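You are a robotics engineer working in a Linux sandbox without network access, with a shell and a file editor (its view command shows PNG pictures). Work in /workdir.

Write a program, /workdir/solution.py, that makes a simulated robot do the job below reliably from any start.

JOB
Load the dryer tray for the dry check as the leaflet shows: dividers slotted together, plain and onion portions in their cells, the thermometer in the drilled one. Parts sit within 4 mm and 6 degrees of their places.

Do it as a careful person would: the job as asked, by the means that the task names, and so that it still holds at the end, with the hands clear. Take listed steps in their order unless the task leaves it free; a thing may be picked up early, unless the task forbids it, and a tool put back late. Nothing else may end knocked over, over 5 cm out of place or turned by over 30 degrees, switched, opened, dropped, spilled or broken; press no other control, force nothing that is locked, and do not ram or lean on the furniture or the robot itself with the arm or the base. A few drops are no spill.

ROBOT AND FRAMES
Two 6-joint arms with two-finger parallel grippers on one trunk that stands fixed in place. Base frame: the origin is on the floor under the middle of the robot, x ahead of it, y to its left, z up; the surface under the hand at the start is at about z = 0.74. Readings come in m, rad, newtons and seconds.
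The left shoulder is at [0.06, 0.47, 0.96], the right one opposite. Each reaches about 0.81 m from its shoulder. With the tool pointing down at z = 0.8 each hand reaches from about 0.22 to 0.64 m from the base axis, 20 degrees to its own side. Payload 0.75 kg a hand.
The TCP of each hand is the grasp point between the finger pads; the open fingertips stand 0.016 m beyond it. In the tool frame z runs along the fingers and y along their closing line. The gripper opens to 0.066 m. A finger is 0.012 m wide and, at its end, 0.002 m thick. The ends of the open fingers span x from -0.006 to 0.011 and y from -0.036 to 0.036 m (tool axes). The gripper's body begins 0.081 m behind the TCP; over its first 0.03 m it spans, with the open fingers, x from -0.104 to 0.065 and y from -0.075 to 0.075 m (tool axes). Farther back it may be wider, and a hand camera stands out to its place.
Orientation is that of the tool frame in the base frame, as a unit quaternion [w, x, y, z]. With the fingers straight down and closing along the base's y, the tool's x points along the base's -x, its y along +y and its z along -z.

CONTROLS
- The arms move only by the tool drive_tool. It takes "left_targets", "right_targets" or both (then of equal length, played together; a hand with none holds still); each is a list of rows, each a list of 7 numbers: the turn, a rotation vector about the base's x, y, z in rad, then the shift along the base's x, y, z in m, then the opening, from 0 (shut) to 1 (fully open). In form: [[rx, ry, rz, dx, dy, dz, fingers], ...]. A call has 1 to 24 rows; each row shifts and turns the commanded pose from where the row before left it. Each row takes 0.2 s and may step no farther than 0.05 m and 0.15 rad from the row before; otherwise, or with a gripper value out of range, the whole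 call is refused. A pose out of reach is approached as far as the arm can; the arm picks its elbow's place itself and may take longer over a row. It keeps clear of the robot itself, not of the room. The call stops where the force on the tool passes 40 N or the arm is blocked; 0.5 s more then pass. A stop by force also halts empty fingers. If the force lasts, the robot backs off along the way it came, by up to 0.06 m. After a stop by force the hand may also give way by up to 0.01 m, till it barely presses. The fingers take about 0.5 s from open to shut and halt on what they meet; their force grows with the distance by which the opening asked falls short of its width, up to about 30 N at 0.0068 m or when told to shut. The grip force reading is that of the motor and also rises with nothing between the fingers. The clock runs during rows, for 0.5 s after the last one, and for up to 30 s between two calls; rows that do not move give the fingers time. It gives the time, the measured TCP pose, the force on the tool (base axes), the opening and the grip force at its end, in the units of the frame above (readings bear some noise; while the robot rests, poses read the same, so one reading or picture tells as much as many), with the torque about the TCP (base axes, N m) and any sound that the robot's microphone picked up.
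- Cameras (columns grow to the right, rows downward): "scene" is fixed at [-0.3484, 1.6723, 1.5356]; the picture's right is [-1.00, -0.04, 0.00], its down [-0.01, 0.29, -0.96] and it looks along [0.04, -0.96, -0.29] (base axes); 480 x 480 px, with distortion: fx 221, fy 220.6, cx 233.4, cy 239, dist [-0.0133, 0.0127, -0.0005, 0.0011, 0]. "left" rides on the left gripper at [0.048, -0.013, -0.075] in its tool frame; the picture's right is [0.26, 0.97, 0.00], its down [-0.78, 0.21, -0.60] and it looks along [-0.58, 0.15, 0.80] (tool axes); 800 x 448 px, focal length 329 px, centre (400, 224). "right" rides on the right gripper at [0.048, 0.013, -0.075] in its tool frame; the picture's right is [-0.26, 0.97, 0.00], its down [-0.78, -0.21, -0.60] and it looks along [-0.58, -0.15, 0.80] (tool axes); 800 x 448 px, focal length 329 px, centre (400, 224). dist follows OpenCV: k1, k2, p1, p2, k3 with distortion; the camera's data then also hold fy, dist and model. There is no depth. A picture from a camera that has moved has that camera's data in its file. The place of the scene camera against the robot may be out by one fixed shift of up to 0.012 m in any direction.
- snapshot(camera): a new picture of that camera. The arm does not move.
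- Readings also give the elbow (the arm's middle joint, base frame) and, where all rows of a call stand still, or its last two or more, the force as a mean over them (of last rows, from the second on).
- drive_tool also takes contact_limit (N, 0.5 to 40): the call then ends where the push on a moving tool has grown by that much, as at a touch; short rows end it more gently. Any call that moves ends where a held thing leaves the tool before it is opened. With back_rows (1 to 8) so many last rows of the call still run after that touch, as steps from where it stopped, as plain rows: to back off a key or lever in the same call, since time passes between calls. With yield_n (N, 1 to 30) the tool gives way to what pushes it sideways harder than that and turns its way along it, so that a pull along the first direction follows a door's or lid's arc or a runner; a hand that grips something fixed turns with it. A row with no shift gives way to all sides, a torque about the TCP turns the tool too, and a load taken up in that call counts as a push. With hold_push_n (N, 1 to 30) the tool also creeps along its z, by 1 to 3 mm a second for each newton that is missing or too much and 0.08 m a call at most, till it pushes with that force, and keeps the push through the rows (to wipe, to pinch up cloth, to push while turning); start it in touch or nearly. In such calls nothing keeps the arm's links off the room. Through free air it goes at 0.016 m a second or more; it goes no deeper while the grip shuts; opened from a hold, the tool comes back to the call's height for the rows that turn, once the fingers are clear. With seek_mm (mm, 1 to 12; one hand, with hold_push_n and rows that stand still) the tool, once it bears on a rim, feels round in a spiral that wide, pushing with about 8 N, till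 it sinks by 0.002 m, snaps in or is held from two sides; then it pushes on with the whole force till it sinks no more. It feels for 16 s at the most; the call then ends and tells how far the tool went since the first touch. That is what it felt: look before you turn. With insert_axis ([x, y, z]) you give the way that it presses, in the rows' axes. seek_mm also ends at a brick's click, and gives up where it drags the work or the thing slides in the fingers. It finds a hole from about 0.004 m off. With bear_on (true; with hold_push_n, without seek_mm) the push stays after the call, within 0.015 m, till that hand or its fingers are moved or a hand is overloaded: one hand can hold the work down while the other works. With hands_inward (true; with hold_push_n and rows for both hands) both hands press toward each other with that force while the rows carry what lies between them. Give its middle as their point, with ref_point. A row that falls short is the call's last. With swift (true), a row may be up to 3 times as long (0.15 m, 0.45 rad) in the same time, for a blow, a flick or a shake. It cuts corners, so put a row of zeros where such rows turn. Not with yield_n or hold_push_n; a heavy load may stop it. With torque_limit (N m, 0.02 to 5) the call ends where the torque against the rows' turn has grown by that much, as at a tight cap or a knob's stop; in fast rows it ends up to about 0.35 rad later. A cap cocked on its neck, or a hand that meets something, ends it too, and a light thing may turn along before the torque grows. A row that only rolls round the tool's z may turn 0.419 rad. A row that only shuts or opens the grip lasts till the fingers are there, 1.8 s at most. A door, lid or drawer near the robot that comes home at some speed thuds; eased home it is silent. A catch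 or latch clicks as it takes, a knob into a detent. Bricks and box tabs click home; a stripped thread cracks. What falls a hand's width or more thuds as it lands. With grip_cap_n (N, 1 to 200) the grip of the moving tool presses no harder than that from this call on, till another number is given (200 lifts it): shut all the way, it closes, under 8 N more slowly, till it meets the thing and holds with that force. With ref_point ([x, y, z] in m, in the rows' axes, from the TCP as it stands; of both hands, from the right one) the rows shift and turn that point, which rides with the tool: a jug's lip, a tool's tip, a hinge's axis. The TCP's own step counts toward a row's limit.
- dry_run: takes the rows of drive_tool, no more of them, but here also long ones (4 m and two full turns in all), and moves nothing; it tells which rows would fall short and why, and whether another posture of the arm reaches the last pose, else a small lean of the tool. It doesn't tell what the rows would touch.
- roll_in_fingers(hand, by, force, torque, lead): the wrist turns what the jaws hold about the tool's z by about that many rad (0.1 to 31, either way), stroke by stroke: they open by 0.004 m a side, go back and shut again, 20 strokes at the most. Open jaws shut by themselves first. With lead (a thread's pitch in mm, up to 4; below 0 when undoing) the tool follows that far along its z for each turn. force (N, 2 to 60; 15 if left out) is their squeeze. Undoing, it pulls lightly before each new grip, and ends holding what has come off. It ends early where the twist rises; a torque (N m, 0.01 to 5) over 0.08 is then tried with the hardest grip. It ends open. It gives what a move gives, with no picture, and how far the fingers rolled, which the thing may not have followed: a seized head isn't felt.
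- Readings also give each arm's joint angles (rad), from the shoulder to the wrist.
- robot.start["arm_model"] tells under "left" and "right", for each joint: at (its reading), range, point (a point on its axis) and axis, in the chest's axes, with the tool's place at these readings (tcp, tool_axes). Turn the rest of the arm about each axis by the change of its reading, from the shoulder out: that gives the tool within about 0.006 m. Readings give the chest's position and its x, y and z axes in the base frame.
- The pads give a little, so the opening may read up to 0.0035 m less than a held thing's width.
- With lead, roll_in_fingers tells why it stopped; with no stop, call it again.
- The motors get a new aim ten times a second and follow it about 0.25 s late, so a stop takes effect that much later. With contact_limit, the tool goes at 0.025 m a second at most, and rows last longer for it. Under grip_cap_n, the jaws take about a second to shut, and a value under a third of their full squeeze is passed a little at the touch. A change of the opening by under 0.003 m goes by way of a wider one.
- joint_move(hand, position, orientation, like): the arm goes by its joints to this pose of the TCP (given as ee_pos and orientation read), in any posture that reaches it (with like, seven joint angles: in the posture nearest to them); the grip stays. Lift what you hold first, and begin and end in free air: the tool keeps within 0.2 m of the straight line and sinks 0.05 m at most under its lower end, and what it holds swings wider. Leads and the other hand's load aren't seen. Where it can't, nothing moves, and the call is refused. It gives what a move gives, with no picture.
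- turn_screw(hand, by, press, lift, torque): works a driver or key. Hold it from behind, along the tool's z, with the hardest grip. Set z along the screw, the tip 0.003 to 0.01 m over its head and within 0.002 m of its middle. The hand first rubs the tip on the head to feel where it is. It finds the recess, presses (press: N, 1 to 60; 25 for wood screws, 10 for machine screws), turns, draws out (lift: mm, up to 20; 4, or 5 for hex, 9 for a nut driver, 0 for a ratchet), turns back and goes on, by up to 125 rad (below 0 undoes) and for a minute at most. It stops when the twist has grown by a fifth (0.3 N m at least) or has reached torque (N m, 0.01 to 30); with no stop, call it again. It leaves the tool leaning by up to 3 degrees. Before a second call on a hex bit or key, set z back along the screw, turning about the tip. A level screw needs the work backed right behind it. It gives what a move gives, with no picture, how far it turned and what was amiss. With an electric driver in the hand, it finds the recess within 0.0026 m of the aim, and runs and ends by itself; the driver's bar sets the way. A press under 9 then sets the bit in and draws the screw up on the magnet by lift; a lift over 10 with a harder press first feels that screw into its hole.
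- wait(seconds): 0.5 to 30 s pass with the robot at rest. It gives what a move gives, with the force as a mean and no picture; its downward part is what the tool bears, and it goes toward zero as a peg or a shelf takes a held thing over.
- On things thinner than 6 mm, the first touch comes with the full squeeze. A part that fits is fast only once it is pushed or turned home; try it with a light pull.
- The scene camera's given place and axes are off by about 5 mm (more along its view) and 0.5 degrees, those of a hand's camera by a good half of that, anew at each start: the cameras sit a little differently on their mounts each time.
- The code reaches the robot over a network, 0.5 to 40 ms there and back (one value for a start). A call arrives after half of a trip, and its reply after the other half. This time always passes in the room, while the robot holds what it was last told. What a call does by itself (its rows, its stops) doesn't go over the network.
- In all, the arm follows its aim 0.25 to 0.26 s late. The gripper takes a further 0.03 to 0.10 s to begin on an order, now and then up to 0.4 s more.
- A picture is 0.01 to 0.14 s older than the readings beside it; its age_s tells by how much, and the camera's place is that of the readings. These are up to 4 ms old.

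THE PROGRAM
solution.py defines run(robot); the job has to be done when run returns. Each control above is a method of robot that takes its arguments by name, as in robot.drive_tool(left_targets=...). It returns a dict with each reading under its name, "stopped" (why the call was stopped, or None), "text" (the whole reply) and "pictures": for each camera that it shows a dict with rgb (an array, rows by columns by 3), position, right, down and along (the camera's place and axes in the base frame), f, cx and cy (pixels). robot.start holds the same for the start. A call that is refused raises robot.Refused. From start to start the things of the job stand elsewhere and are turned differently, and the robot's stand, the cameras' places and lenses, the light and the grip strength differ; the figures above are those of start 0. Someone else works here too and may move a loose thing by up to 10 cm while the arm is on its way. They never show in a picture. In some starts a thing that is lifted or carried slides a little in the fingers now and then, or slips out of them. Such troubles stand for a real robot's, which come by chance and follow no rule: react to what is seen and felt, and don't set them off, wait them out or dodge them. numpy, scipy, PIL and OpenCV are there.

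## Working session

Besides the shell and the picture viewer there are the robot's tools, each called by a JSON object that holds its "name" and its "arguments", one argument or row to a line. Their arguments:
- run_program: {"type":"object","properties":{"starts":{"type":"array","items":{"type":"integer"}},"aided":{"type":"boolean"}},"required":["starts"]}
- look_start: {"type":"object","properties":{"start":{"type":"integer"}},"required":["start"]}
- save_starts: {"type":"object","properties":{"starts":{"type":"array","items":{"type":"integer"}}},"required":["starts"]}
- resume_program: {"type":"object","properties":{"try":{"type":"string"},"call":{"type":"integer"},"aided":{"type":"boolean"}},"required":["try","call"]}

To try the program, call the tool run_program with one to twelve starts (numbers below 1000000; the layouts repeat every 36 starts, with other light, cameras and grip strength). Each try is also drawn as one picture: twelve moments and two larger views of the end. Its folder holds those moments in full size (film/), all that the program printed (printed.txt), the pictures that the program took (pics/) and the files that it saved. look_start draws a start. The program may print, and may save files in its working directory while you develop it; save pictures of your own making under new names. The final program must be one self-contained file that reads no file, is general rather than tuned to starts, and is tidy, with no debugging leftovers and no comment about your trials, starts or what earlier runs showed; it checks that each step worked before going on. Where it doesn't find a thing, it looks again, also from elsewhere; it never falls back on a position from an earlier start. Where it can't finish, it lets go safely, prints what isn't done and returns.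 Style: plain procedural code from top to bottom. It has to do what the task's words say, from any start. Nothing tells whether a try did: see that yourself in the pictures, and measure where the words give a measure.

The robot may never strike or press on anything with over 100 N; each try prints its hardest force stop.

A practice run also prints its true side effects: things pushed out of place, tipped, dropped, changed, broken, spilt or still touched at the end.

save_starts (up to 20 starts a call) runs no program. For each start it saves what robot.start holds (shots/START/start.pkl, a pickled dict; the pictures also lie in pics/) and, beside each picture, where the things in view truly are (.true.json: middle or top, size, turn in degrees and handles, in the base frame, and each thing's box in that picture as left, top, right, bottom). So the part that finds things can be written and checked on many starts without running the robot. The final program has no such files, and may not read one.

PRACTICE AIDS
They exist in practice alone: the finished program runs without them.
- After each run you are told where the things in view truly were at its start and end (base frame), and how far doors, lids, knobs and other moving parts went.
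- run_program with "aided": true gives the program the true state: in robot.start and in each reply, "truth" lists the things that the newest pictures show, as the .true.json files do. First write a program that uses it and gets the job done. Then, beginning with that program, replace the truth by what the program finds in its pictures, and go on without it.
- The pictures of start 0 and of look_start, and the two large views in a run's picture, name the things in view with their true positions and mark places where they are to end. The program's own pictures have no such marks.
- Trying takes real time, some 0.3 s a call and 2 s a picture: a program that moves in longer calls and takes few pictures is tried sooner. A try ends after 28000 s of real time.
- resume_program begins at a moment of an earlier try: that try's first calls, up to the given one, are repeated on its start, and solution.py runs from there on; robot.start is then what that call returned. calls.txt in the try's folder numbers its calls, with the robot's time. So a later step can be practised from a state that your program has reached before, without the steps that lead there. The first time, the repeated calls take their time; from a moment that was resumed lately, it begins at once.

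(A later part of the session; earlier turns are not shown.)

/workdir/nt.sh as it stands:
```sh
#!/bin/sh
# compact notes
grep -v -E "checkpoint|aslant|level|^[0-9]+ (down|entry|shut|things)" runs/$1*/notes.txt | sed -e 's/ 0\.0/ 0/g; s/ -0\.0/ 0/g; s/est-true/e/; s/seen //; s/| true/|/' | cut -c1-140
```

```bash
cd /workdir && cat src/k_job.py src/m_run.py src/z_dev.py src/t_job.py
```

```text
# ------------------------------------------------------------------ loading the tray

def cells(*spots):
    """Places for portions in the tray's frame, whose x runs to the robot's right and whose y away from it."""
    return [shift(column * PITCH, row * 0.0468, 0.0035) for column, row in spots]


STEPS = {"long": [shift(z=0.0005)],
         "cross": [flat(x, 0, 0.0005, np.pi / 2) for x in NOTCHES[[2, 1, 3, 0]]],
         "plain": cells((-1, 1), (-1, -1), (-2, 1), (-2, -1)),
         "onion": cells((0, 1), (0, -1), (1, 1), (1, -1), (2, 1)),
         "drilled": cells((2, -1))}
AIMED, ALLOWED = {"long": 0.0018, "cross": 0.0026, "plain": 0.0026, "onion": 0.0026, "drilled": 0.002}, 0.0037
PORTIONS = ("plain", "onion", "drilled")
NEAREST_TRAY, EASY, HARD, MOST_HANDLING = 0.44, 3.0, 5.0, 6
SEATED, LET_SINK = 0.030, 0.004


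def lies_at(thing, pose, tolerance=None):
    """Whether a thing lies at a pose, either way round."""
    local, tolerance = inverse(pose) @ thing.pose, tolerance or thing.tolerance
    angle = np.arccos(min(abs(local[0, 0]), 1))
    return (np.linalg.norm(local[:3, 3]) < tolerance and local[2, 2] > 0.995
            and angle < tolerance / (0.15 if thing.name == "long" else 0.045))


def open_places(w, sort):
    """The places for a sort of thing that are not filled, and the things of that sort that are in none."""
    goals = [w.tray.pose @ place for place in STEPS[sort]]
    things = [thing for thing in w.things if thing.sort == sort]
    return ([goal for goal in goals if not any(lies_at(thing, goal) for thing in things)],
            [thing for thing in things if not any(lies_at(thing, goal) for goal in goals)])


def next_step(w):
    """The sort of thing in the leaflet's first step that is not done."""
    return next((sort for sort in STEPS if open_places(w, sort)[0]), None)


def free_way(w, direction):
    """How far the tray can slide toward the robot (-1) or away from it (1), and the thing that stops it."""
    stops, half = [(np.inf, None)], w.tray.kind.size / 2
    for thing in w.things[2:]:
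        along, across, _ = body_points(thing, inverse(w.tray.pose) @ thing.pose).T
        if not thing.in_tray and max(along.min(), -along.max()) < half[0] + 0.006 and across.mean() * direction > 0:
            stops.append(((across * direction).min() - half[1] - 0.02, thing))
    return min(stops, key=lambda stop: stop[0])


def slide_tray(w, goal):
    w.subject = w.tray
    plan = plan_move(w, w.tray, w.tray.pose, goal)
    if plan is None:
        raise Trouble("the tray's rim is out of reach")
    slide(w, plan)


def free_spots(w, thing, near=None):
    """Level spots where a thing can be put: the nearest to a point first or, without one, beside the tray's way."""
    if thing.name == "long":
        return [w.tray.pose @ shift(0, y, 0.0005) for y in (-0.04, -0.06)]
    around = obstacles(surroundings(w) + boxes_of(other for other in w.things[1:] if other is not thing))
    spots, full_turn = [], 2 * np.pi if thing.name == "thermometer" else np.pi
    for x, y, yaw in itertools.product(np.arange(-0.15, 0.16, 0.025), np.arange(-0.545, 0.55, 0.025),
                                       np.arange(0, full_turn, np.pi / 4)):
        pose = resting(w, thing.name, *(w.board.pose[:2, 3] + (x, y)), yaw)
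        level = pose[2, 2] > 0.9999
        if thing.name == "thermometer":
            pose = pose @ frame(thing.pose[:3, :3], (0, 0, dial_height(np.arccos(thing.pose[2, 2])) - STEM_END))
        points = body_points(thing, pose)
        aside = near is not None or np.abs(points[:, 1] - w.tray.pose[1, 3]).min() > 0.275
        if level and aside and clearance(around, points) > 0.015:
            spots.append(pose)
    return sorted(spots, key=lambda pose: np.linalg.norm(pose[:2, 3] - (thing.pose[:2, 3] if near is None else near)))


def move_on(w, thing, spots, leads_on=lambda spot: True):
    """Carry a thing to the first of these spots that it can be taken to and that leads on. Returns whether one does."""
    if thing.handled > MOST_HANDLING or not plan_move(w, thing, thing.pose):
        return False
    for limit, spot in itertools.product((EASY, 25), spots[:60]):
        plan = plan_move(w, thing, thing.pose, spot, limit)
        if plan and leads_on(spot):
            w.subject = thing
            carry(w, plan, w.tray if over_tray(w, *spot[:2, 3]) else w.board)
            return True
    return False


def put_aside(w, thing):
    if not move_on(w, thing, free_spots(w, thing)):
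        raise Trouble(f"the {thing.name} is in the way")


def load(w, plan):
    """Take a thing to its place in the tray. A cross divider goes by the notch that the long one has there."""
    thing = w.subject = plan.thing
    long = next(other for other in w.things if other.name == "long")
    if thing.in_tray and abs(thing.pose[2, 3] - plan.end[2, 3]) < 0.002 and lies_at(thing, plan.end, 0.015):
        start = inverse(w.tray.pose) @ thing.pose
        slide(w, plan)
        for other in w.things:
            if thing is long and other.name == "cross" and other.in_tray:
                moved = long.pose @ inverse(w.tray.pose @ start) @ other.pose
                other.pose = resting(w, "cross", *moved[:2, 3], yaw_of(moved))
                other.inspected, other.tolerance = False, ROUGHLY
    elif thing.name == "cross":
        level = w.tray.pose @ about(2, np.pi * (long.pose[:3, 0] @ w.tray.pose[:3, 0] < 0)) @ STEPS["long"][0]
        plan.end = long.pose @ inverse(level) @ plan.end
        carry(w, plan, long)
    else:
        carry(w, plan, w.tray)


def inspect(w):
    """Measure all that lies in the tray. What was set down since the last time has to lie close to its place,
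    but dividers are left alone within the job's limits once portions lie between them."""
    w.subject = None
    views = survey(w, 0)
    take_stock(w, views)
    filled = any(thing.name == "portion" and thing.in_tray for thing in w.things)
    for thing in w.things:
        if thing.sort in AIMED:
            fresh = thing.tolerance == ROUGHLY and (thing.name == "portion" or not filled)
            thing.tolerance = min(AIMED[thing.sort] + 0.0003 * thing.handled, ALLOWED) if fresh else ALLOWED
        thing.inspected = True
    note(w, "inspect", views)


def bring_nearer(w, things, goal):
    """Put one of the things where a hand can take it on to the goal, or turn one that no hand can grip."""
    empty = [cell for sort in PORTIONS if things[0].name == "portion" for cell in open_places(w, sort)[0]]
    for thing in things:
        if move_on(w, thing, empty + free_spots(w, thing), lambda spot: plan_move(w, thing, spot, goal)):
            return
    for thing in things:
        push = thing.name == "portion" and not thing.in_tray and plan_push(w, thing)
        if push:
            w.subject = thing
            push_round(w, push)
            return
    w.subject = min(things, key=lambda thing: thing.seen)
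    raise Trouble(f"no {things[0].sort} one can be brought to its place")


def advance(w, sort):
    """Bring one thing to its place or, failing that, do something that makes it possible."""
    goals, things = open_places(w, sort)
    if not things:
        raise Trouble(f"no {sort} one is left")
    strays = [thing for thing in things if thing.in_tray]
    goal = goals[0]
    if strays:
        things = strays[:1]
        goal = next((goal for goal in goals if lies_at(things[0], goal, 0.03)), goal)
    plans = [plan_move(w, thing, thing.pose, goal) for thing in things]
    plan = min(filter(None, plans), key=lambda plan: plan.cost - 10 * plan.thing.pose[0, 3], default=None)
    gap, blocker = free_way(w, -1)
    wanted = w.tray.pose[0, 3] - NEAREST_TRAY
    note(w, "plan", sort, plan, gap, wanted)
    cost = plan.cost if plan else np.inf
    if cost > EASY and min(gap, wanted) > 0.02:
        slide_tray(w, shift(-min(gap, wanted)) @ w.tray.pose)
    elif cost > HARD and wanted > 0.02 and blocker.name == "portion" and move_on(w, blocker, free_spots(w, blocker)):
        return
    elif plan:
        load(w, plan)
    elif not (wanted > 0.02 and move_on(w, blocker, free_spots(w, blocker))):
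        bring_nearer(w, things, goal)


def stand_thermometer(w):
    """Bring the thermometer a step nearer to standing in the drilled portion, or see that it does."""
    drilled, thing, w.subject = the(w, "drilled"), the(w, "thermometer"), None
    goal = shift(*place_of(drilled.pose, (0, 0, SEATED)))
    if thing and np.linalg.norm(thing.pose[:3, 3] - goal[:3, 3]) < 0.03:
        refit(w, look_around(w, goal[:3, 3], 1.0, 0.17), thing, PLACED)
        note(w, "found", thing, step_between(goal, thing.pose))
        if thing.seen > 0.28:
            w.finished = np.linalg.norm(thing.pose[:3, 3] - goal[:3, 3]) < 0.0065 and thing.pose[2, 2] > 0.98
            if w.finished:
                return
            upright = nudged(thing.pose, np.r_[goal[:3, 3] - thing.pose[:3, 3], np.cross(thing.pose[:3, 2], UP)])
            plan = plan_entry(w, thing, shift(z=LET_SINK) @ upright)
            drilled.inspected = False
            carry(w, plan, drilled)
            return
    thing = seek_thermometer(w)
    offer, entry = plan_offer(w, thing, thing.pose), plan_entry(w, thing, shift(z=LET_SINK) @ goal)
    note(w, "offer", offer and offer.cost, entry and entry.cost)
    if offer:
        drilled.inspected = False
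        carry(w, offer, drilled, entry)
    elif not move_on(w, thing, free_spots(w, thing, (w.tray.pose[0, 3] - 0.18, np.clip(thing.pose[1, 3], 0, 0.35))),
                     lambda spot: plan_offer(w, thing, spot)):
        raise Trouble("the thermometer is out of reach")


def recover(w):
    """After a trouble: let go, and find the thing again that was being handled."""
    withdraw(w)
    thing, w.subject, w.troubled, w.finished = w.subject, None, False, False
    if thing is None or thing.name == "thermometer":
        return
    if thing is w.tray:
        w.surveys += 1
        views = survey(w, w.surveys)
        refit(w, views, w.tray, LYING, (0.015, 0.008, 0.004, 0.002, 0.001))
        if w.tray.seen < 0.45:
            move_to(w, w.tray, find_tray(w, views).pose)
            refit(w, views, w.tray, LYING, (0.015, 0.008, 0.004, 0.002, 0.001))
        take_stock(w, views)
    else:
        find_again(w, thing)


# ------------------------------------------------------------------ the job

MOST_STEPS, MOST_TROUBLES = 120, 16


def get_bearings(w):
    """Survey the table, calibrate the arms, and find the things."""
    views = survey(w, w.surveys)
    w.surveys += 1
    calibrate(w, views)
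    take_stock(w, views)
    w.home = w.tray.pose
    find_again(w)
    find_thermometer(w, odd_spots(w, views, 3))


def tray_astray(w):
    """Whether the tray stands off the place where it was found; the more tries, the more is let pass."""
    corners = CORNERS * w.tray.kind.size
    return np.abs(place_of(w.tray.pose, corners) - place_of(w.home, corners))[:, :2].max() > 0.001 * (1 + w.returns)


def return_tray(w):
    gap, blocker = free_way(w, 1)
    if blocker and gap + 0.015 < w.home[0, 3] - w.tray.pose[0, 3]:
        put_aside(w, blocker)
    else:
        w.returns += 1
        slide_tray(w, w.home)


def work(w):
    """Do the next thing that the job needs."""
    if w.troubled:
        return recover(w)
    if w.home is None:
        return get_bearings(w)
    if missing(w):
        return find_again(w)
    sort = next_step(w)
    unchecked = {thing.name for thing in w.things if thing.name in COUNTS and thing.in_tray and not thing.inspected}
    if unchecked and sort is None or unchecked - {"portion"} and sort not in COUNTS:
        return inspect(w)
    if sort:
        return advance(w, sort)
    if tray_astray(w):
        return return_tray(w)
    return stand_thermometer(w)


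def left_undone(w):
    if w.home is None:
        return ["everything, as the tray was not found"]
    undone = [f"{len(open_places(w, sort)[0])} {sort} {'divider' if sort in COUNTS else 'portion'}(s) not in place"
              for sort in STEPS if open_places(w, sort)[0]]
    return undone + ["the tray not back in its place"] * bool(tray_astray(w)) + ["the thermometer not seen standing in its hole"]


def run(robot):
    w = SimpleNamespace(robot=robot, arms={hand: new_arm(hand, robot.start) for hand in HANDS}, things=[], home=None,
                        subject=None, surveys=0, returns=0, troubled=False, finished=False)
    if RESUME:  # dev
        w = resume(robot, RESUME)  # dev
    troubles = 0
    for _ in range(MOST_STEPS):
        checkpoint(w)  # dev
        try:
            work(w)
        except (Trouble, robot.Refused) as trouble:
            print("Trouble:", trouble)
            note(w, "TROUBLE", str(trouble))
            w.troubled, troubles = True, troubles + 1
        if w.finished or troubles >= MOST_TROUBLES:
            break
    try:
        withdraw(w)
        if not w.finished and w.home is not None and tray_astray(w):
            return_tray(w)
        park_others(w, [])
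        go_to(w, {hand: shift(y=-0.28 * arm.side, z=0.04) @ parking(arm) for hand, arm in w.arms.items()})
    except (Trouble, robot.Refused) as trouble:
        print("The hands are not parked:", trouble)
    print("The tray is loaded." if w.finished else "Not done: " + "; ".join(left_undone(w)) + ".")


# ---- dev harness
import pickle as _pickle, time as _time, traceback as _tb
class Spy:
    def __init__(s,robot):
        s._r=robot; s.start=robot.start; s.Refused=robot.Refused; s.log=[('start',{},robot.start)]; s.t0=_time.time(); s.truth=robot.start.get('truth'); s.n=0; s.marks=0; s.last=robot.start; s.out=open('notes.txt','w')
    def __getattr__(s,name):
        f=getattr(s._r,name)
        def g(**kw):
            r=f(**kw); s.n+=1
            if 'left_ee_pos' in r: s.last=r
            if r.get('truth'): s.truth=r['truth']
            s.log.append((name,kw,{k:v for k,v in r.items() if k!='pictures'})); return r
        return g
    def save(s):
        _pickle.dump(s.log,open('log.pkl','wb')); print('calls',s.n,'pictures',sum(l[0]=='snapshot' for l in s.log),'real s',round(_time.time()-s.t0),'cpu',round(_time.process_time()))
np.set_printoptions(precision=1,suppress=True,linewidth=200)
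def mm(step): return ' '.join('%.1f'%v for v in np.r_[step[:3]*1000,np.degrees(step[3:])])
_NAMES={'long':'long','cross':'cross','portion':'portion','tray':'dryer tray','thermometer':'button thermom'}
def true_of(w,thing):
    T=[x for x in (w.robot.truth or []) if _NAMES[thing.name] in x['name']]
    x=min(T,key=lambda x:np.linalg.norm(np.array(x['centre'])-where(w,thing)[:3,3]),default=None)
    return x if x and np.linalg.norm(np.array(x['centre'])-where(w,thing)[:3,3])<0.11 else None
def desc(p):
    if p is None: return 'none'
    return ' '.join('%s lean%d off%d yaw%d'%(h,round(np.degrees(np.arcsin(np.clip(-g[2,0],-1,1)))),place_of(g,(0,0,.01))[0]*1000,np.degrees(yaw_of(p.end@g@about(1,np.pi)))) for h,g in p.grips.items())+' cost %.1f from %s'%(p.cost,mm(p.thing.pose[:3,3]))
def checkpoint(w):
    r,m=w.robot,getattr(w,'measured',None);w.robot=w.measured=None
    _pickle.dump(w,open('cp_%d.pkl'%r.n,'wb'));w.robot,w.measured=r,m
    print(r.n,'checkpoint',file=r.out,flush=True)
def resume(robot,path):
    w=_pickle.load(open(path,'rb'));w.robot=robot;robot.n=int(path.split('cp_')[1][:-4])
    for t in w.things: t.kind=KINDS[t.name]
    return w
def keep(w,tag,data):
    r,m=w.robot,getattr(w,'measured',None);w.robot=w.measured=None
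    _pickle.dump((w,data),open('k_%d_%s.pkl'%(r.n,tag),'wb'));w.robot,w.measured=r,m
def mark_thermo(w,view,P,name):
    cam=camera_in(view);pts,_,vis=thermometer_outline(cam[:3,3],P[None,:3,3],P[None,:3,2]);px=pixels_of(view.arm,cam,pts[0][vis[0]])[0]
    im=np.ascontiguousarray(view.rgb[:,:,::-1])
    for p in np.clip(px,-999,1999): cv2.circle(im,tuple(np.round(p*16).astype(int)),14,(0,0,255),-1,cv2.LINE_AA,4)
    im=np.ascontiguousarray(im[::-1,::-1]);cv2.putText(im,name[1:7],(5,20),0,0.7,(255,255,255),2);cv2.imwrite(name,im)
def note(w,what,thing=None,v=None,*more):
    R=w.robot;t=''
    if R is None or not hasattr(R,'out'): return
    if what=='plan': print(R.n,'== plan',thing,desc(v),'gap %.3f wanted %.3f'%more,file=R.out,flush=True);return
    if what=='inspect':
        keep(w,'inspect',(w.tray,[SimpleNamespace(**{**v.__dict__,'colours':None}) for v in thing],R.truth));print(R.n,'inspect tray-home',mm(step_between(w.home,w.tray.pose)),'%.2f'%w.tray.seen,file=R.out)
        tr=true_of(w,w.tray)
        for t in w.things:
            if t.in_tray and t.sort in STEPS:
                b=inverse(w.tray.pose)@t.pose;g=min(STEPS[t.sort],key=lambda g:np.linalg.norm(g[:3,3]-b[:3,3]));x=true_of(w,t);s=''
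                if x and tr and np.linalg.norm(np.array(x['centre'])-t.pose[:3,3])<.02: s='true '+mm((inverse(flat(*tr['centre'],np.radians(tr['yaw'])))@flat(*x['centre'],0))[:3,3]-g[:3,3])
                print('  ',t.sort,mm(g[:2,3]),'off',mm(b[:3,3]-g[:3,3]),'y%.1f'%((np.degrees(yaw_of(b)-yaw_of(g))+90)%180-90),'%.2f/%.2f'%(t.seen,t.ends_seen),'ok' if lies_at(t,w.tray.pose@g) else 'BAD',s,file=R.out,flush=True)
        return
    if what=='spot':
        keep(w,'spot',(w.tray,[SimpleNamespace(**{**x.__dict__,'colours':None}) for x in thing],R.truth));tr=[x for x in R.truth or [] if 'button' in x['name']]
        print(R.n,'spot',mm(v),'->',mm(more[0][:3,3]),'tilt %.0f'%np.degrees(np.arccos(more[0][2,2])),' '.join('%.2f/%.2f'%r[:2] for r in w.results),*[(x['centre'],x['tilt']) for x in tr],file=R.out,flush=True)
        for j,x in enumerate(thing): mark_thermo(w,x,more[0],f'm{R.n:04d}_{j}.jpg')
        return
    if getattr(thing,'name','')=='thermometer' and what=='placed': print(R.n,'placed thermo',mm(v),file=R.out,flush=True);return
    if getattr(thing,'name','')=='thermometer' and what in('before','held','placed','found'):
        vs=[f.view for f in w.measured];keep(w,what,(thing,[SimpleNamespace(**{**x.__dict__,'colours':None}) for x in vs],R.truth));P=where(w,thing)
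        for j,x in enumerate(vs): mark_thermo(w,x,P,f'm{R.n:04d}_{j}.jpg')
        print(R.n,what,'thermo','' if v is None else mm(v),'seen %.2f'%thing.seen,'at',mm(P[:3,3]),'tilt %.1f'%np.degrees(np.arccos(P[2,2])),*[(x['centre'],x['tilt']) for x in R.truth or [] if 'button' in x['name']],file=R.out,flush=True);return
    if not hasattr(thing,'name'): print(R.n,what,thing if thing is not None else '',v if v is not None else '',*more,file=R.out,flush=True);return
    if what in('before','held','placed','slid to','found'):
        if what!='found' or len(w.measured)<60: keep(w,what.split()[0],(thing,[SimpleNamespace(**{**v.__dict__,'colours':None}) for v in {id(f.view):f.view for f in w.measured}.values()],R.truth))
        ims={}
        for f in w.measured:
            im=ims.setdefault(id(f.view),np.ascontiguousarray(f.view.rgb[:,:,::-1]))
            for a,b,c in zip(f.pixels,f.normals*(f.gaps/f.scale)[:,None],f.clear): cv2.line(im,tuple(np.round(a*16).astype(int)),tuple(np.round((a+b*3*c)*16).astype(int)),(0,255,255) if c else (0,0,255),1,cv2.LINE_AA,4)
        for j,im in enumerate(list(ims.values())[:3]):
            im=np.ascontiguousarray(im[::-1,::-1]);cv2.putText(im,f'{R.n} {what} {thing.name}',(5,20),0,0.7,(255,255,255),2);cv2.imwrite(f'm{R.n:04d}_{j}.jpg',im)
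        t='seen %.2f/%.2f n%d'%(thing.seen,thing.ends_seen,thing.shown)
        if thing.name=='portion' and what in('before','found'): t+=' %s %.2f %.2f q%.0f'%(thing.sort,*getattr(thing,'features',(0,0)),thing.sighting)
        x,tr=true_of(w,thing),true_of(w,w.tray)
        if x and tr:
            a=inverse(flat(*tr['centre'],np.radians(tr['yaw'])))@flat(*x['centre'],np.radians(x['yaw']));b=inverse(w.tray.pose)@where(w,thing)
            if thing is w.tray: a=flat(*tr['centre'],np.radians(tr['yaw']));b=thing.pose
            t+=" | true %.0f %.0f %.0f y%.0f t%s est-true %s y%.1f"%(*a[:3,3]*1000,np.degrees(yaw_of(a)),x['tilt'],mm(b[:3,3]-a[:3,3]),(np.degrees(yaw_of(b)-yaw_of(a))+90)%180-90)
    if what in('shut',): t='w '+' '.join('%.1f'%(a.width*1000) for a in w.arms.values())
    print(R.n,what,thing.name,'' if v is None else mm(v),t,*['%.2f'%x for x in more],file=R.out,flush=True)
RESUME=None
_run=run
def run(robot):
    robot=Spy(robot)
    try: _run(robot)
    except Exception: _tb.print_exc()
    finally: robot.save()
```

```bash
cd /workdir && ls runs | tail -15; ./nt.sh 032_start67 | head -150 | tail -100
```

```text
031_start54
031_start55
031_start57
032_start58
032_start59
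032_start60
032_start61
032_start62
032_start64
032_start65
032_start66
032_start67
032_start68
032_start69
032_start87
179 placed cross -2.9 -0.8 0 0 0 -0.2 0.91/0.87 n190 | -147 0 1 y-90 t0 e 3.4 -3.4 -0.8 y0.1
210 inspect tray-home 0.7 -0.4 0.1 0 0 -0.1 0.59
   long 0 0 off 3.2 0.5 -0.3 y0.4 0.65/0.79 BAD true 1.0 1.0 0.5
   cross 49.2 0 off 0 0.6 -0.3 y0.3 0.73/0.92 ok true 1.8 1.0 0.5
   cross -49.2 0 off 0.8 0.4 -0.2 y0.1 0.78/0.94 ok 
   cross 147.6 0 off 0.3 0.9 -0.4 y0.3 0.87/0.93 ok true 1.4 1.0 0.5
   cross -147.6 0 off 0 -0.8 -0.2 y0.4 0.81/0.96 ok 
210 == plan long left lean-5 off190 yaw90 right lean-5 off-190 yaw-89 cost 0.5 from 534.9 21.5 759.1 gap 060 wanted 094
214 before long -1.4 -0.2 0 0 0 -0.1 0.66/0.73 n183 | 1 1 1 y0 t0 e 2.2 -0.3 -0.8 y0.4
219 slid long 0.9 0 1.5 
225 slid to long -1.2 3.1 0 0 0 -0.3 0.80/0.93 n175 | -2 -1 1 y0 t0 e 1.6 0.2 -0.5 y-0.1
255 inspect tray-home 0.1 -0.5 0.1 0 0 0 0.59
   long 0 0 off -3.0 -0.2 -0.2 y-0.4 0.79/0.95 BAD true -2.0 -1.0 0.5
   cross 49.2 0 off -3.6 -1.0 -0.4 y-0.1 0.64/0.87 BAD true -2.2 -1.0 0.5
   cross -49.2 0 off -3.3 -0.4 -0.3 y0.0 0.65/0.87 BAD 
   cross 147.6 0 off -3.0 -0.8 -0.5 y-0.2 0.89/0.96 BAD true -1.6 -1.0 0.5
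   cross -147.6 0 off -2.9 0.1 -0.4 y0.3 0.55/0.88 BAD 
255 == plan long left lean-5 off190 yaw90 right lean-5 off-190 yaw-89 cost 0.3 from 533.5 27.5 759.2 gap 059 wanted 094
259 before long -2.0 -0.9 0 0 0 0 0.74/0.96 n178 | -2 -1 1 y0 t0 e -1.0 0.6 -0.7 y-0.4
268 slid long -0.1 0.2 2.6 
274 slid to long -2.3 -2.0 0 0 0 -0.2 0.78/0.89 n171 | 1 -1 1 y0 t0 e -1.1 0.9 -0.5 y0.0
304 inspect tray-home -1.4 -0.2 0.1 0 0 -0.3 0.60
   long 0 0 off 0.5 -1.1 -0.1 y0.2 0.72/0.97 ok true 1.0 -1.0 0.5
   cross 49.2 0 off -0.7 -0.5 -0.4 y0.3 0.55/0.92 ok true -0.2 -2.0 0.5
   cross -49.2 0 off 0.1 -1.0 -0.3 y0.1 0.83/0.92 ok 
   cross 147.6 0 off -0.4 -1.1 -0.4 y-0.1 0.78/0.97 ok true 0.4 -2.0 0.5
   cross -147.6 0 off 0 -1.2 -0.3 y0.3 0.91/0.96 ok 
304 == plan plain left lean30 off0 yaw-89 cost 0.6 from 677.6 420.0 755.5 gap 056 wanted 092
308 before portion -0.4 0.7 0 0 0 0.1 0.95/0.98 n91 plain 04 0.94 q10 | -393 150 -3 y95 t6 e -1.6 -1.8 -0.4 y-0.0
316 held portion 0.1 0.2 -0.9 0 0.8 0 0.83/0.85 n67 | -102 49 79 y-1 t1 e -0.5 -0.5 -0.7 y0.9 1.00 1.13
318 held portion 0 0.1 -0.5 0.1 0.6 0 0.77/0.77 n64 | -98 47 31 y0 t1 e -0.2 -1.0 -0.4 y-0.2 1.00 1.04
320 lower portion -1.8 -0.2 -3.7 
325 lower again portion 0.4 -0.1 -3.7 
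330 placed portion 0.1 0.5 -0.4 0 0 0.4 0.92/0.92 n71 | -98 48 4 y0 t0 e -0.9 -1.1 -0.9 y0.4
330 == plan plain left lean5 off0 yaw-89 cost 0 from 455.7 516.7 755.3 gap 056 wanted 092
333 before portion -0.4 -0.5 0 0 0 -0.4 0.92/0.90 n91 plain 04 0.94 q9 | -493 -70 -3 y130 t5 e 0.4 -3.2 -0.6 y-0.2
339 held portion -0.6 0.3 -0.8 -0.1 -0.4 0.1 0.90/0.93 n53 | -103 -43 78 y180 t1 e -0.2 -1.0 -0.7 y-0.2 1.00 1.21
341 held portion -0.1 0.2 -0.8 -0.1 1.5 0.2 0.89/0.94 n66 | -99 -48 33 y180 t1 e -0.3 -0.4 0.3 y-0.1 1.00 1.20
343 lower portion -0.1 0.2 -1.1 
348 placed portion -0.2 -0.1 -0.5 0 0 -0.5 0.93/0.93 n79 | -98 -47 4 y180 t0 e -0.3 0 -1.0 y-0.5
348 == plan plain left lean5 off0 yaw-89 cost 0 from 306.4 325.3 759.0 gap 056 wanted 092
351 before portion 0 -0.4 0 0 0 -0.3 0.93/0.93 n92 plain 03 0.95 q12 | -303 -222 1 y163 t0 e 0.4 -1.9 -1.0 y0.1
359 held portion -0.2 0.4 -1.0 0 0.6 0 0.90/0.94 n65 | -196 51 76 y180 t1 e -1.7 -1.4 -0.4 y0.2 1.00 1.22
361 held portion 0 0.2 -0.1 0 0.3 0 0.88/0.90 n55 | -196 47 33 y180 t0 e -1.1 -1.6 0.2 y0.4 1.00 1.19
363 lower portion 1.3 -1.3 -0.7 
365 lower again portion -0.3 -0.6 -1.3 
370 placed portion 0.8 0.5 -0.5 0 0 0.3 0.73/0.52 n74 | -196 49 4 y180 t0 e -1.3 -1.4 -1.0 y0.3
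370 == plan plain left lean5 off0 yaw90 cost 0.4 from 298.4 481.2 757.1 gap 056 wanted 092
374 before portion -0.8 -1.2 0 0 0 -0.1 0.93/0.93 n91 plain 04 0.95 q8 | -459 -228 -1 y89 t14 e 1.1 -3.7 -0.9 y0.5
378 TROUBLE the portion is not in the fingers 
388 found portion  0.30/0.32 n262 plain 06 0.95 q47 | -461 -228 11 y90 t90 e -3.1 -4.0 -12.7 y0.5
388 found portion  0.42/0.34 n259 portion 00 00 q0 | -461 -228 11 y90 t90 e -4.1 -6.0 -2.7 y0.7
419 found portion  0.58/0.53 n253 portion 00 00 q0 | -461 -228 11 y90 t90 e -13.3 -2.2 -13.9 y0.3
419 == plan plain left lean5 off0 yaw90 cost 0.3 from 298.2 497.3 756.2 gap 056 wanted 092
424 before portion 0 1.1 0 0 0 0.4 0.11/0.31 n91 plain 0.13 0.92 q7 | -461 -228 11 y90 t90 e -14.4 -2.2 -13.9 y0.7
424 TROUBLE the portion is not where it was 
434 found portion  0.32/0.40 n262 plain 0.13 0.92 q7 | -461 -228 11 y90 t90 e -16.3 -3.4 -14.9 y0.0
434 found portion  0.27/0.31 n260 portion 00 00 q0 | -461 -228 11 y90 t90 e 0.8 -5.2 -13.7 y0.5
465 found portion  0.14/0.24 n237 portion 00 00 q0 | -461 -228 11 y90 t90 e 0.1 -3.9 -12.8 y-25.4
465 found portion  03/0.09 n82 portion 00 00 q0
465 found portion  0.45/0.27 n143 portion 00 00 q0
465 found portion  07/0.08 n105 portion 00 00 q0
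465 found portion  05/0.03 n215 portion 00 00 q0
495 found portion  0.31/0.27 n221 portion 00 00 q0 | -461 -228 11 y90 t90 e -4.4 1.0 -14.4 y0.1
495 found portion  00/0.05 n91 portion 00 00 q0
495 found portion  0.16/0.08 n91 portion 00 00 q0
495 found portion  08/0.16 n101 portion 00 00 q0
495 found portion  0.20/0.11 n114 portion 00 00 q0
495 TROUBLE cannot find every portion 
525 found portion  0.25/0.42 n287 portion 00 00 q0 | -461 -228 11 y90 t90 e -7.6 -2.3 -14.0 y0.8
525 found portion  02/0.11 n79 portion 00 00 q0
525 found portion  0.26/0.15 n167 portion 00 00 q0
525 found portion  0.18/0.10 n177 portion 00 00 q0
525 found portion  06/0.11 n227 portion 00 00 q0
556 found portion  0.53/0.44 n229 portion 00 00 q0 | -461 -228 11 y90 t90 e -7.6 -0.2 -16.8 y-0.2
556 found portion  05/0.12 n123 portion 00 00 q0
556 found portion  07/0.19 n122 portion 00 00 q0
556 found portion  0.14/0.36 n157 portion 00 00 q0
556 found portion  04/0.03 n138 portion 00 00 q0
556 TROUBLE cannot find every portion 
586 found portion  0.34/0.42 n310 portion 00 00 q0 | -461 -228 11 y90 t90 e 5.8 -0.9 -6.3 y5.5
586 found portion  03/0.13 n99 portion 00 00 q0
586 found portion  0.38/0.20 n166 portion 00 00 q0
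586 found portion  08/0.10 n128 portion 00 00 q0
586 found portion  05/0.03 n199 portion 00 00 q0
616 found portion  0.55/0.46 n290 portion 00 00 q0 | -461 -228 11 y90 t90 e -14.2 -1.1 -14.2 y-0.2
616 TROUBLE no plain one is left 
616 TROUBLE no plain one is left 
616 TROUBLE no plain one is left 
616 TROUBLE no plain one is left 
616 TROUBLE no plain one is left 
616 TROUBLE no plain one is left 
616 TROUBLE no plain one is left 
616 TROUBLE no plain one is left 
616 TROUBLE no plain one is left 
616 TROUBLE no plain one is left 
616 TROUBLE no plain one is left 
620 before tray -0.4 0.3 0 0 0 0.2 0.79/0.84 n108 | 527 20 758 y-90 t0 e 4.6 5.2 1.3 y0.6
629 slid tray -1.2 -0.4 -0.5 
635 slid to tray 1.6 0.6 0 0 0 0.2 0.73/0.86 n125 | 530 20 758 y-90 t0 e 4.8 5.9 0.8 y1.2
```

```bash
cd /workdir && cat src/ef_thermo.py; cat wl.py mm.py off.py
```

```text
# ------------------------------------------------------------------ finding the thermometer

DIAL_RADIUS, DIAL_HALF, STEM_RADIUS, STEM_END = 0.0144, 0.0045, 0.0013, 0.0365


def clear_of_known(w, view, others=()):
    """A mask of the pixels that show neither the fingers, nor a known thing, nor the board's edge, nor other boxes."""
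    mask, camera, parts = clear_of_fingers(view), camera_in(view), np.linspace(0, 1, 9)
    rim = [block(0.9, 0.001, 0.008, y=y) for y in (-0.1875, 0.1875)] + [block(0.001, 0.375, 0.008, x=x)
                                                                        for x in (-0.45, 0.45)]
    boxes = [*others, *((w.board.pose, edge) for edge in rim)]
    boxes += [(pose_in(w, view, thing), solid) for thing in w.things[1:] if thing.name != "thermometer"
              for solid in thing.kind.solids]
    for pose, (low, high) in boxes:
        points = low - 0.002 + np.array(list(itertools.product(parts, parts, (0, 1)))) * (high - low + 0.004)
        pixels, depths = pixels_of(view.arm, camera, place_of(pose, points))
        if (depths > 0.02).sum() > 2:
            cv2.fillConvexPoly(mask, cv2.convexHull(np.int32(pixels[depths > 0.02])), 0)
    return cv2.erode(mask, np.ones((3, 3), np.uint8))


def edge_field(view, blur):
    """Each pixel's edge as a vector: its length up to one for strength, its angle twice the edge's."""
    logs = cv2.GaussianBlur(np.log(np.float32(view.rgb) + 12), (0, 0), blur)
    x, y = cv2.Sobel(logs, -1, 1, 0) / 8, cv2.Sobel(logs, -1, 0, 1) / 8
    field = np.dstack([(x * x - y * y).sum(axis=2), (2 * x * y).sum(axis=2)])
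    slope = np.sqrt(np.linalg.norm(field, axis=2, keepdims=True)) + 1e-6
    return field / (slope * (slope + np.float32(0.06 / blur)))


def thermometer_outline(eye, middles, axes):
    """For many poses: points on the dial's and the stem's edges, their directions, and which are visible."""
    sight = eye - middles
    above = (sight * axes).sum(axis=1)[:, None]
    toward = unit(sight - above * axes + 1e-9)
    middles, axes, toward = middles[:, None], axes[:, None], toward[:, None]
    across = np.cross(axes, toward)
    angles = np.linspace(0, 2 * np.pi, 14, endpoint=False)[:, None]
    out, tangent = np.cos(angles) * toward + np.sin(angles) * across, np.cos(angles) * across - np.sin(angles) * toward
    depths = np.linspace(DIAL_HALF + 0.003, STEM_END - 0.003, 8)
    aside = np.linalg.norm(sight - above * axes[:, 0], axis=1)[:, None]
    shown = (above < 0) | ((depths - DIAL_HALF) * aside > DIAL_RADIUS * (above + depths))
    parts = []
    for side in (-1, 1):
        parts += [(middles + side * DIAL_HALF * axes + DIAL_RADIUS * out, tangent,
                   (side * above > DIAL_HALF) | (np.cos(angles.T) * aside > DIAL_RADIUS)),
                  (middles - depths[:, None] * axes + side * STEM_RADIUS * across, axes.repeat(8, axis=1), shown),
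                  (middles + side * DIAL_RADIUS * across + [[-0.002], [0.002]] * axes, axes.repeat(2, axis=1),
                   (aside > np.abs(above) / 2).repeat(2, axis=1))]
    return [np.concatenate(part, axis=1) for part in zip(*parts)]


def edge_match(view, field, middles, axes):
    """How well the picture's edges bear out each of many poses of the thermometer, and how much of it is in view."""
    camera = inverse(camera_in(view))
    points, directions, visible = thermometer_outline(np.zeros(3), place_of(camera, middles), axes @ camera[:3, :3].T)
    slopes = points[..., :2] / np.maximum(points[..., 2:], 0.01)
    x, y = np.moveaxis(unit(directions[..., :2] - slopes * directions[..., 2:] + 1e-9), -1, 0)
    edges = sample(field, view.arm.centre + view.arm.focal * slopes)
    match = edges[..., 0] * (y * y - x * x) - edges[..., 1] * 2 * x * y
    return (visible * match).mean(axis=1), (visible * edges.any(axis=2)).mean(axis=1)


def match_thermometer(views, masks, middles, axes, restrain):
    """Breed the best of many guesses at the dial's middle and axis; `restrain` mends them and gives their costs.

    Returns the best one's score, the share of its edges in view that match, and its pose.
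    """
    chance = np.random.default_rng(0)
    for blur, spreads in ((1.8, (0.002, 0.0015)), (1.3, (0.0012, 0.0009, 0.0006)), (0.9, (0.0004, 0.0002, 0.0001))):
        fields = [edge_field(view, blur) * (mask[..., None] > 0) for view, mask in zip(views, masks)]
        for spread in spreads:
            costs = restrain(middles, axes)
            scores, shown = np.mean([edge_match(*pair, middles, axes) for pair in zip(views, fields)], axis=0)
            best = np.argsort(costs - scores)[:10 + int(40000 * spread)]
            parents = chance.choice(best, 800)
            middles = np.r_[middles[best], middles[parents] + chance.normal(0, spread, (800, 3))]
            axes = np.r_[axes[best], unit(axes[parents] + chance.normal(0, 50 * spread, (800, 3)))]
    pose = flat(*middles[0], np.arctan2(axes[0, 1], axes[0, 0])) @ about(1, np.arccos(np.clip(axes[0, 2], -1, 1)))
    return scores[best[0]], scores[best[0]] / (shown[best[0]] + 0.05), pose


def match_again(w, views, thing, doubt):
    """Update the thermometer near where it is thought to be; the doubt is along its holder's axes."""
    holder = np.eye(4) if thing.hand is None else tool_pose(w.arms[thing.hand])
    expected, chance = holder @ thing.pose, np.random.default_rng(0)
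    middle, axis, inward = expected[:3, 3], expected[:3, 2], holder[:3, :3]

    def restrain(middles, axes):
        steps = np.clip(np.c_[(middles - middle) @ inward, np.cross(axis, axes) @ inward] / doubt, -3, 3)
        middles[:] = middle + (steps * doubt)[:, :3] @ inward.T
        axes[:] = unit(axis + np.cross((steps * doubt)[:, 3:] @ inward.T, axis))
        return 0.004 * (steps**2).sum(axis=1)

    guesses = chance.normal(0, 1.3 * doubt, (5000, 6))
    _, thing.seen, pose = match_thermometer(views, [clear_of_fingers(view) for view in views], middle + guesses[:, :3] @ inward.T,
                                            unit(axis + np.cross(guesses[:, 3:] @ inward.T, axis)), restrain)
    step = np.r_[pose[:3, 3] - middle, np.cross(axis, pose[:3, 2])]
    thing.pose, thing.ends_seen = inverse(holder) @ nudged(expected, step), 1.0
    w.measured = [SimpleNamespace(view=view, thermometer=True) for view in views]  # dev


def dial_height(tilt):
    """How high the dial's middle is over the surface that it rests on."""
    return DIAL_RADIUS * np.sin(tilt) + DIAL_HALF * np.abs(np.cos(tilt))


def match_lying(w, views, masks, spot, reach):
    """Match a thermometer that lies near a spot: flat on its face, on its side, or propped on an edge."""
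    def rest(middles, axes, least, most):
        """Keep the tilts between two bounds, and the dials' lowest points near the surface under them."""
        tilts = np.clip(np.arccos(axes[:, 2]), *np.radians([least, most]))
        axes[:] = np.c_[np.sin(tilts)[:, None] * unit(axes[:, :2]), np.cos(tilts)]
        beyond = (np.abs(place_of(inverse(w.board.pose), middles)[:, :2]) - w.board.kind.size[:2] / 2).max(axis=1)
        floor = np.clip(middles[:, 2] - dial_height(tilts), np.where(beyond < -DIAL_RADIUS, BOARD_TOP, TABLE_TOP) - 0.001,
                        np.where(beyond < DIAL_RADIUS, BOARD_TOP, TABLE_TOP) + 0.001 + heap)
        middles[:, 2] = floor + dial_height(tilts)
        return 0

    chance, results, heap = np.random.default_rng(0), [], 0.025 * over_tray(w, *spot[:2])
    for least, most, count, favour in ((179.9, 180, 1500, 1.1), (45, 110, 9000, 1.0), (110, 175, 4000, 0.9)):
        tilts, yaws = np.radians(chance.uniform(least, most, count)), chance.uniform(0, 2 * np.pi, count)
        middles = spot + chance.uniform((-reach, -reach, -0.016), (reach, reach, 0.009 + heap), (count, 3))
        axes = np.c_[np.sin(tilts) * np.cos(yaws), np.sin(tilts) * np.sin(yaws), np.cos(tilts)]
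        score, share, pose = match_thermometer(views, masks, middles, axes, lambda m, a: rest(m, a, least, most))
        results.append((favour * score, share, pose))
    w.results = results  # dev
    return max(results, key=lambda result: result[0])


def centre_on_hole(view, portion):
    """Shift a picture's camera so that the drilled portion's hole lies where it shows. Returns whether it shows."""
    grid = np.stack(np.meshgrid(*[np.arange(-0.018, 0.0181, 0.0005)] * 2, [0.011]), axis=-1)[:, :, 0]
    pixels = pixels_of(view.arm, camera_in(view), place_of(portion.pose, grid.reshape(-1, 3)))[0].reshape(73, 73, 2)
    red, free = sample(view.rgb, pixels)[..., 0], sample(clear_of_fingers(view), pixels) > 250
    if free.mean() < 0.5:
        return False
    dark = np.float32(ramp(red / np.median(red[free]), 0.5, 0.3)) * free
    spot = grid[cv2.minMaxLoc(cv2.GaussianBlur(dark, (0, 0), 7))[3][::-1]]
    near = np.linalg.norm(grid - spot, axis=2) < 0.008
    if (dark * near).sum() < 200 or free[near].mean() < 0.9:
        return False
    view.slack[:2] -= portion.pose[:2, :2] @ np.average(grid[near], axis=0, weights=dark[near])[:2]
    return True


def odd_spots(w, views, count):
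    """The spots with the most edges that nothing known explains, or where something covers a loaded portion."""
    strengths = [255 * ramp(np.linalg.norm(edge_field(view, 1.2), axis=2), 0.15, 0.45) for view in views]
    masks = [clear_of_known(w, view, surroundings(w)) for view in views]
    plan = np.nan_to_num(plan_view(views, strengths, masks, BOARD_TOP + 0.004))
    plan *= area_of(plan, shift(0.1) @ w.board.pose, np.array([1.17, 0.59, 0]))
    covered = np.nan_to_num(1 - colour_plan(views, "brown", TRAY_FLOOR + 0.024))
    for thing in w.things:
        if thing.name == "portion" and thing.in_tray:
            plan += covered * area_of(plan, thing.pose, thing.kind.size - 0.012)
    plan = cv2.GaussianBlur(plan, (0, 0), 0.009 / CELL)
    spots = []
    for _ in range(count):
        cell = cv2.minMaxLoc(plan)[3]
        cv2.circle(plan, cell, int(0.04 / CELL), 0, -1)
        spots.append(np.r_[WORK_AREA[0] + CELL * np.array(cell), BOARD_TOP + 0.008])
    return spots


def best_views(views, point, count):
    return sorted(views, key=lambda view: -sight_quality(view, point))[:count]


def sight_quality(view, point):
    """How well a picture shows a point: more for near and steep, zero if it is out of sight."""
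    camera = camera_in(view)
    pixels, depths = pixels_of(view.arm, camera, point + 0.012 * CORNERS * (2, 2, 0))
    sight = camera[:3, 3] - point
    shown = (sample(clear_of_fingers(view), pixels) > 250) & (depths > 0.03)
    return shown.mean() ** 2 * sight[2] / np.linalg.norm(sight) ** 3


import pickle,sys,glob,numpy as np
# wl.py run first last : widths, poses, sounds
L=pickle.load(open(glob.glob(f'runs/{sys.argv[1]}*')[0]+'/log.pkl','rb'))
for i in range(int(sys.argv[2]),int(sys.argv[3])+1):
    n,kw,r=L[i]
    if n=='drive_tool':
        s=[l for l in r['text'].split('\n') if 'sound' in l or 'heard' in l or 'thud' in l]
        print(i,'+'.join(k[0] for k in kw),*['%s %s w%.1f f%.0f F%.0f'%(h[0],np.round(np.array(r[h+'_ee_pos'])*1000).astype(int),r[h+'_grip_width']*1000,r[h+'_grip_force'],np.linalg.norm(r[h+'_force'])) for h in('left','right')],(r['stopped'] or '')[:70],*s)
    else: print(i,n,kw,*[(x['centre'],x['tilt']) for x in r.get('truth',[]) if len(sys.argv)>4 and sys.argv[4] in x['name']])
import sys,cv2,numpy as np,glob
# mm.py run cols scale names...
run=glob.glob(f'runs/{sys.argv[1]}*')[0];cols=int(sys.argv[2]);sc=float(sys.argv[3]);ims=[]
for n in sys.argv[4:]:
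    n,_,j=n.partition('_')
    for f in sorted(glob.glob(f'{run}/m{int(n):04d}_{j or "*"}.jpg')): ims.append(cv2.resize(cv2.imread(f),None,fx=sc,fy=sc,interpolation=cv2.INTER_AREA if sc<1 else cv2.INTER_CUBIC))
while len(ims)%cols: ims.append(np.zeros_like(ims[0]))
cv2.imwrite('v/m.png',np.vstack([np.hstack(ims[i:i+cols]) for i in range(0,len(ims),cols)]))
import pickle,sys,glob,json,time,numpy as np,cv2
import solution as S
np.set_printoptions(precision=3,suppress=True,linewidth=200)
from types import SimpleNamespace as NS
def load(run,upto=None):
    L=pickle.load(open(glob.glob(f'runs/{run}*')[0]+'/log.pkl','rb'));st=L[0][2]
    w=NS(arms={h:S.new_arm(h,st) for h in S.HANDS},things=[]);views=[]
    files=sorted((f for f in glob.glob(glob.glob(f'runs/{run}*')[0]+'/pics/*.png') if '/000_' not in f and 'scene' not in f),key=lambda f:int(f.split('/')[-1].split('_')[0]))
    for i,(name,kw,r) in enumerate(L[1:upto]):
        if name=='snapshot':
            if kw['camera']=='scene': continue
            w.robot=NS(snapshot=lambda camera:{'pictures':{camera:{'rgb':cv2.imread(files[len(views)])[:,:,::-1]}}});views.append(S.look(w,kw['camera']));views[-1].call=i+1
        elif 'left_ee_pos' in r:
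            for a in w.arms.values(): S.read_arm(a,r)
    return w,views,L
def truth(start):
    T={}
    for s in(start%36,start%36+36,start%36+72):
        for f in glob.glob(f'shots/{s}/pics/*.true.json'):
            j=json.load(open(f))
            for t in (j if isinstance(j,list) else j['things']): T[(t['name'],tuple(np.round(t['centre'],2)))]=t
    return list(T.values())
def draw(w,view,measured=(),things=None):
    im=np.ascontiguousarray(view.rgb[:,:,::-1]);m=S.clear_of_fingers(view)
    cv2.drawContours(im,cv2.findContours(m,cv2.RETR_LIST,cv2.CHAIN_APPROX_NONE)[0],-1,(255,0,255),1)
    for f in measured:
        if f.view is view:
            for a,n,d in zip(f.pixels,f.normals,f.gaps/f.scale):
                cv2.line(im,tuple(np.round(a*16).astype(int)),tuple(np.round((a+n*d*3)*16).astype(int)),(0,255,255),1,cv2.LINE_AA,4)
    return im[::-1,::-1]
def sheet(ims,cols,sc,out='v/m.png'):
    ims=[cv2.resize(np.ascontiguousarray(i),None,fx=sc,fy=sc,interpolation=cv2.INTER_AREA if sc<1 else cv2.INTER_CUBIC) for i in ims]
    while len(ims)%cols: ims.append(np.zeros_like(ims[0]))
    cv2.imwrite(out,np.vstack([np.hstack(ims[i:i+cols]) for i in range(0,len(ims),cols)]))
def compare(w,T,verbose=True):
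    out=[]
    for t in w.things:
        c=[x for x in T if t.name in x['name']]
        if not c: continue
        x=min(c,key=lambda x:np.linalg.norm(np.array(x['centre'])-t.pose[:3,3]))
        d=(t.pose[:3,3]-x['centre'])*1000;dy=(np.degrees(S.yaw_of(t.pose))-x['yaw']+90)%180-90
        out.append(np.r_[d,dy])
        if verbose: print(f"{x['name'][:14]:14}",d,round(dy,1),'tilt',round(np.degrees(np.arccos(min(1,t.pose[2,2])))),x['tilt'],'seen %.2f'%t.seen,'score %.2f'%getattr(t,'score',0))
    return np.array(out)
def cal(run):
    w,views,fingers=pickle.load(open(f'v/cal_{run}.pkl','rb'))
    for t in w.things+fingers: t.kind=S.KINDS[t.name]
    return w,views,fingers
def gauge(w,T):
    "pose G with estimate = G @ truth, from the dividers"
    A=[];B=[]
    for t in w.things:
        if t.name in('long','cross'):
            x=min((x for x in T if t.name in x['name']),key=lambda x:np.linalg.norm(np.array(x['centre'])-t.pose[:3,3]))
            if np.linalg.norm(np.array(x['centre'])-t.pose[:3,3])<0.015:
                P=S.flat(*x['centre'],np.radians(x['yaw']))
                e=np.array([[-.08,0,0],[.08,0,0]])*(3 if t.name=='long' else 1)
                a=S.place_of(P,e);b=S.place_of(t.pose,e)
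                if np.linalg.norm(a[0]-b[0])>.05:b=b[::-1]
                A+=list(a);B+=list(b)
    A=np.array(A)[:,:2];B=np.array(B)[:,:2];a=A-A.mean(0);b=B-B.mean(0)
    th=np.arctan2((a[:,0]*b[:,1]-a[:,1]*b[:,0]).sum(),(a*b).sum());G=S.about(2,th);G[:2,3]=B.mean(0)-G[:2,:2]@A.mean(0)
    return G
def crop(w,view,pose,size,px=300,pad=1.25,edges=True):
    cam=S.camera_in(view);P=S.place_of(pose,S.CORNERS*size);p,d=S.pixels_of(view.arm,cam,P)
    if d.min()<0.03 or (np.abs(p.mean(0)-view.arm.centre)>view.arm.centre-10).any(): return None
    c=(p.min(0)+p.max(0))/2;r=(p.max(0)-p.min(0)).max()/2*pad;k=px/2/r
    M=np.array([[-k,0,px/2+k*c[0]],[0,-k,px/2+k*c[1]]])
    im=cv2.warpAffine(np.ascontiguousarray(view.rgb[:,:,::-1]),M,(px,px),flags=cv2.INTER_CUBIC)
    im=np.uint8(255*(im/255.)**0.75)
    q=np.int32((p@M[:,:2].T+M[:,2])*16)
    if edges:
      for i in range(8):
        for j in(1,2,4):
            if not i&j: cv2.line(im,tuple(q[i]),tuple(q[i|j]),(0,255,255),1,cv2.LINE_AA,4)
    return im,r
```

```bash
cd /workdir && export OMP_NUM_THREADS=1 OPENBLAS_NUM_THREADS=1; python wl.py 032_start67 370 382; grep -A8 "^370 == plan" runs/032_start67/notes.txt | cut -c1-160; python mm.py 032_start67 2 0.8 374 388 419_0; ls runs/032_start67 | grep -v -E "^(k_|m0|cp_)"
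```

```text
370 snapshot {'camera': 'left'}
371 l l [394 415 870] w66.1 f0 F14 r [ 286 -512  943] w65.6 f0 F2 
372 l l [315 492 829] w66.1 f0 F7 r [ 286 -512  943] w65.6 f0 F1 
373 l l [315 490 806] w66.1 f0 F7 r [ 286 -512  943] w65.6 f0 F1 
374 snapshot {'camera': 'left'}
375 l l [297 482 786] w66.1 f0 F7 r [ 286 -512  943] w65.6 f0 F0 
376 l l [297 480 786] w66.1 f0 F6 r [ 286 -512  943] w65.6 f0 F0 
377 l l [296 481 766] w66.1 f0 F7 r [ 286 -512  943] w65.6 f0 F1 
378 l l [296 484 766] w21.7 f33 F9 r [ 286 -512  943] w65.6 f0 F1 
379 l l [296 482 766] w37.6 f0 F3 r [ 286 -512  943] w65.6 f0 F1 
380 l l [296 484 841] w37.6 f0 F11 r [ 286 -512  943] w65.6 f0 F0 
381 l l [297 485 842] w66.0 f0 F9 r [ 286 -512  943] w65.6 f0 F1 
382 l l [271 513 923] w66.0 f0 F10 r [ 286 -512  943] w65.6 f0 F1 
370 == plan plain left lean5 off0 yaw90 cost 0.4 from 298.4 481.2 757.1 gap 0.056 wanted 0.092
374 before portion -0.8 -1.2 0.0 -0.0 0.0 -0.1 seen 0.93/0.93 n91 plain 0.04 0.95 q8 | true -459 -228 -1 y89 t14 est-true 1.1 -3.7 -0.9 y0.5
377 down portion 0.2 -0.9 -1.2 
378 shut portion 0.7 -3.9 -0.5 w 21.7 65.6
378 TROUBLE the portion is not in the fingers 
378 checkpoint
388 aslant portion -0.8 7.0 7.5 -5.4 0.0 1.3  0.31
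388 level portion -0.4 6.2 0.3 -0.5 0.0 1.0  0.30
388 found portion  seen 0.30/0.32 n262 plain 0.06 0.95 q47 | true -461 -228 11 y90 t90 est-true -3.1 -4.0 -12.7 y0.5
calls.txt
film
film.png
log.pkl
notes.txt
pics
printed.txt
solution.py
```

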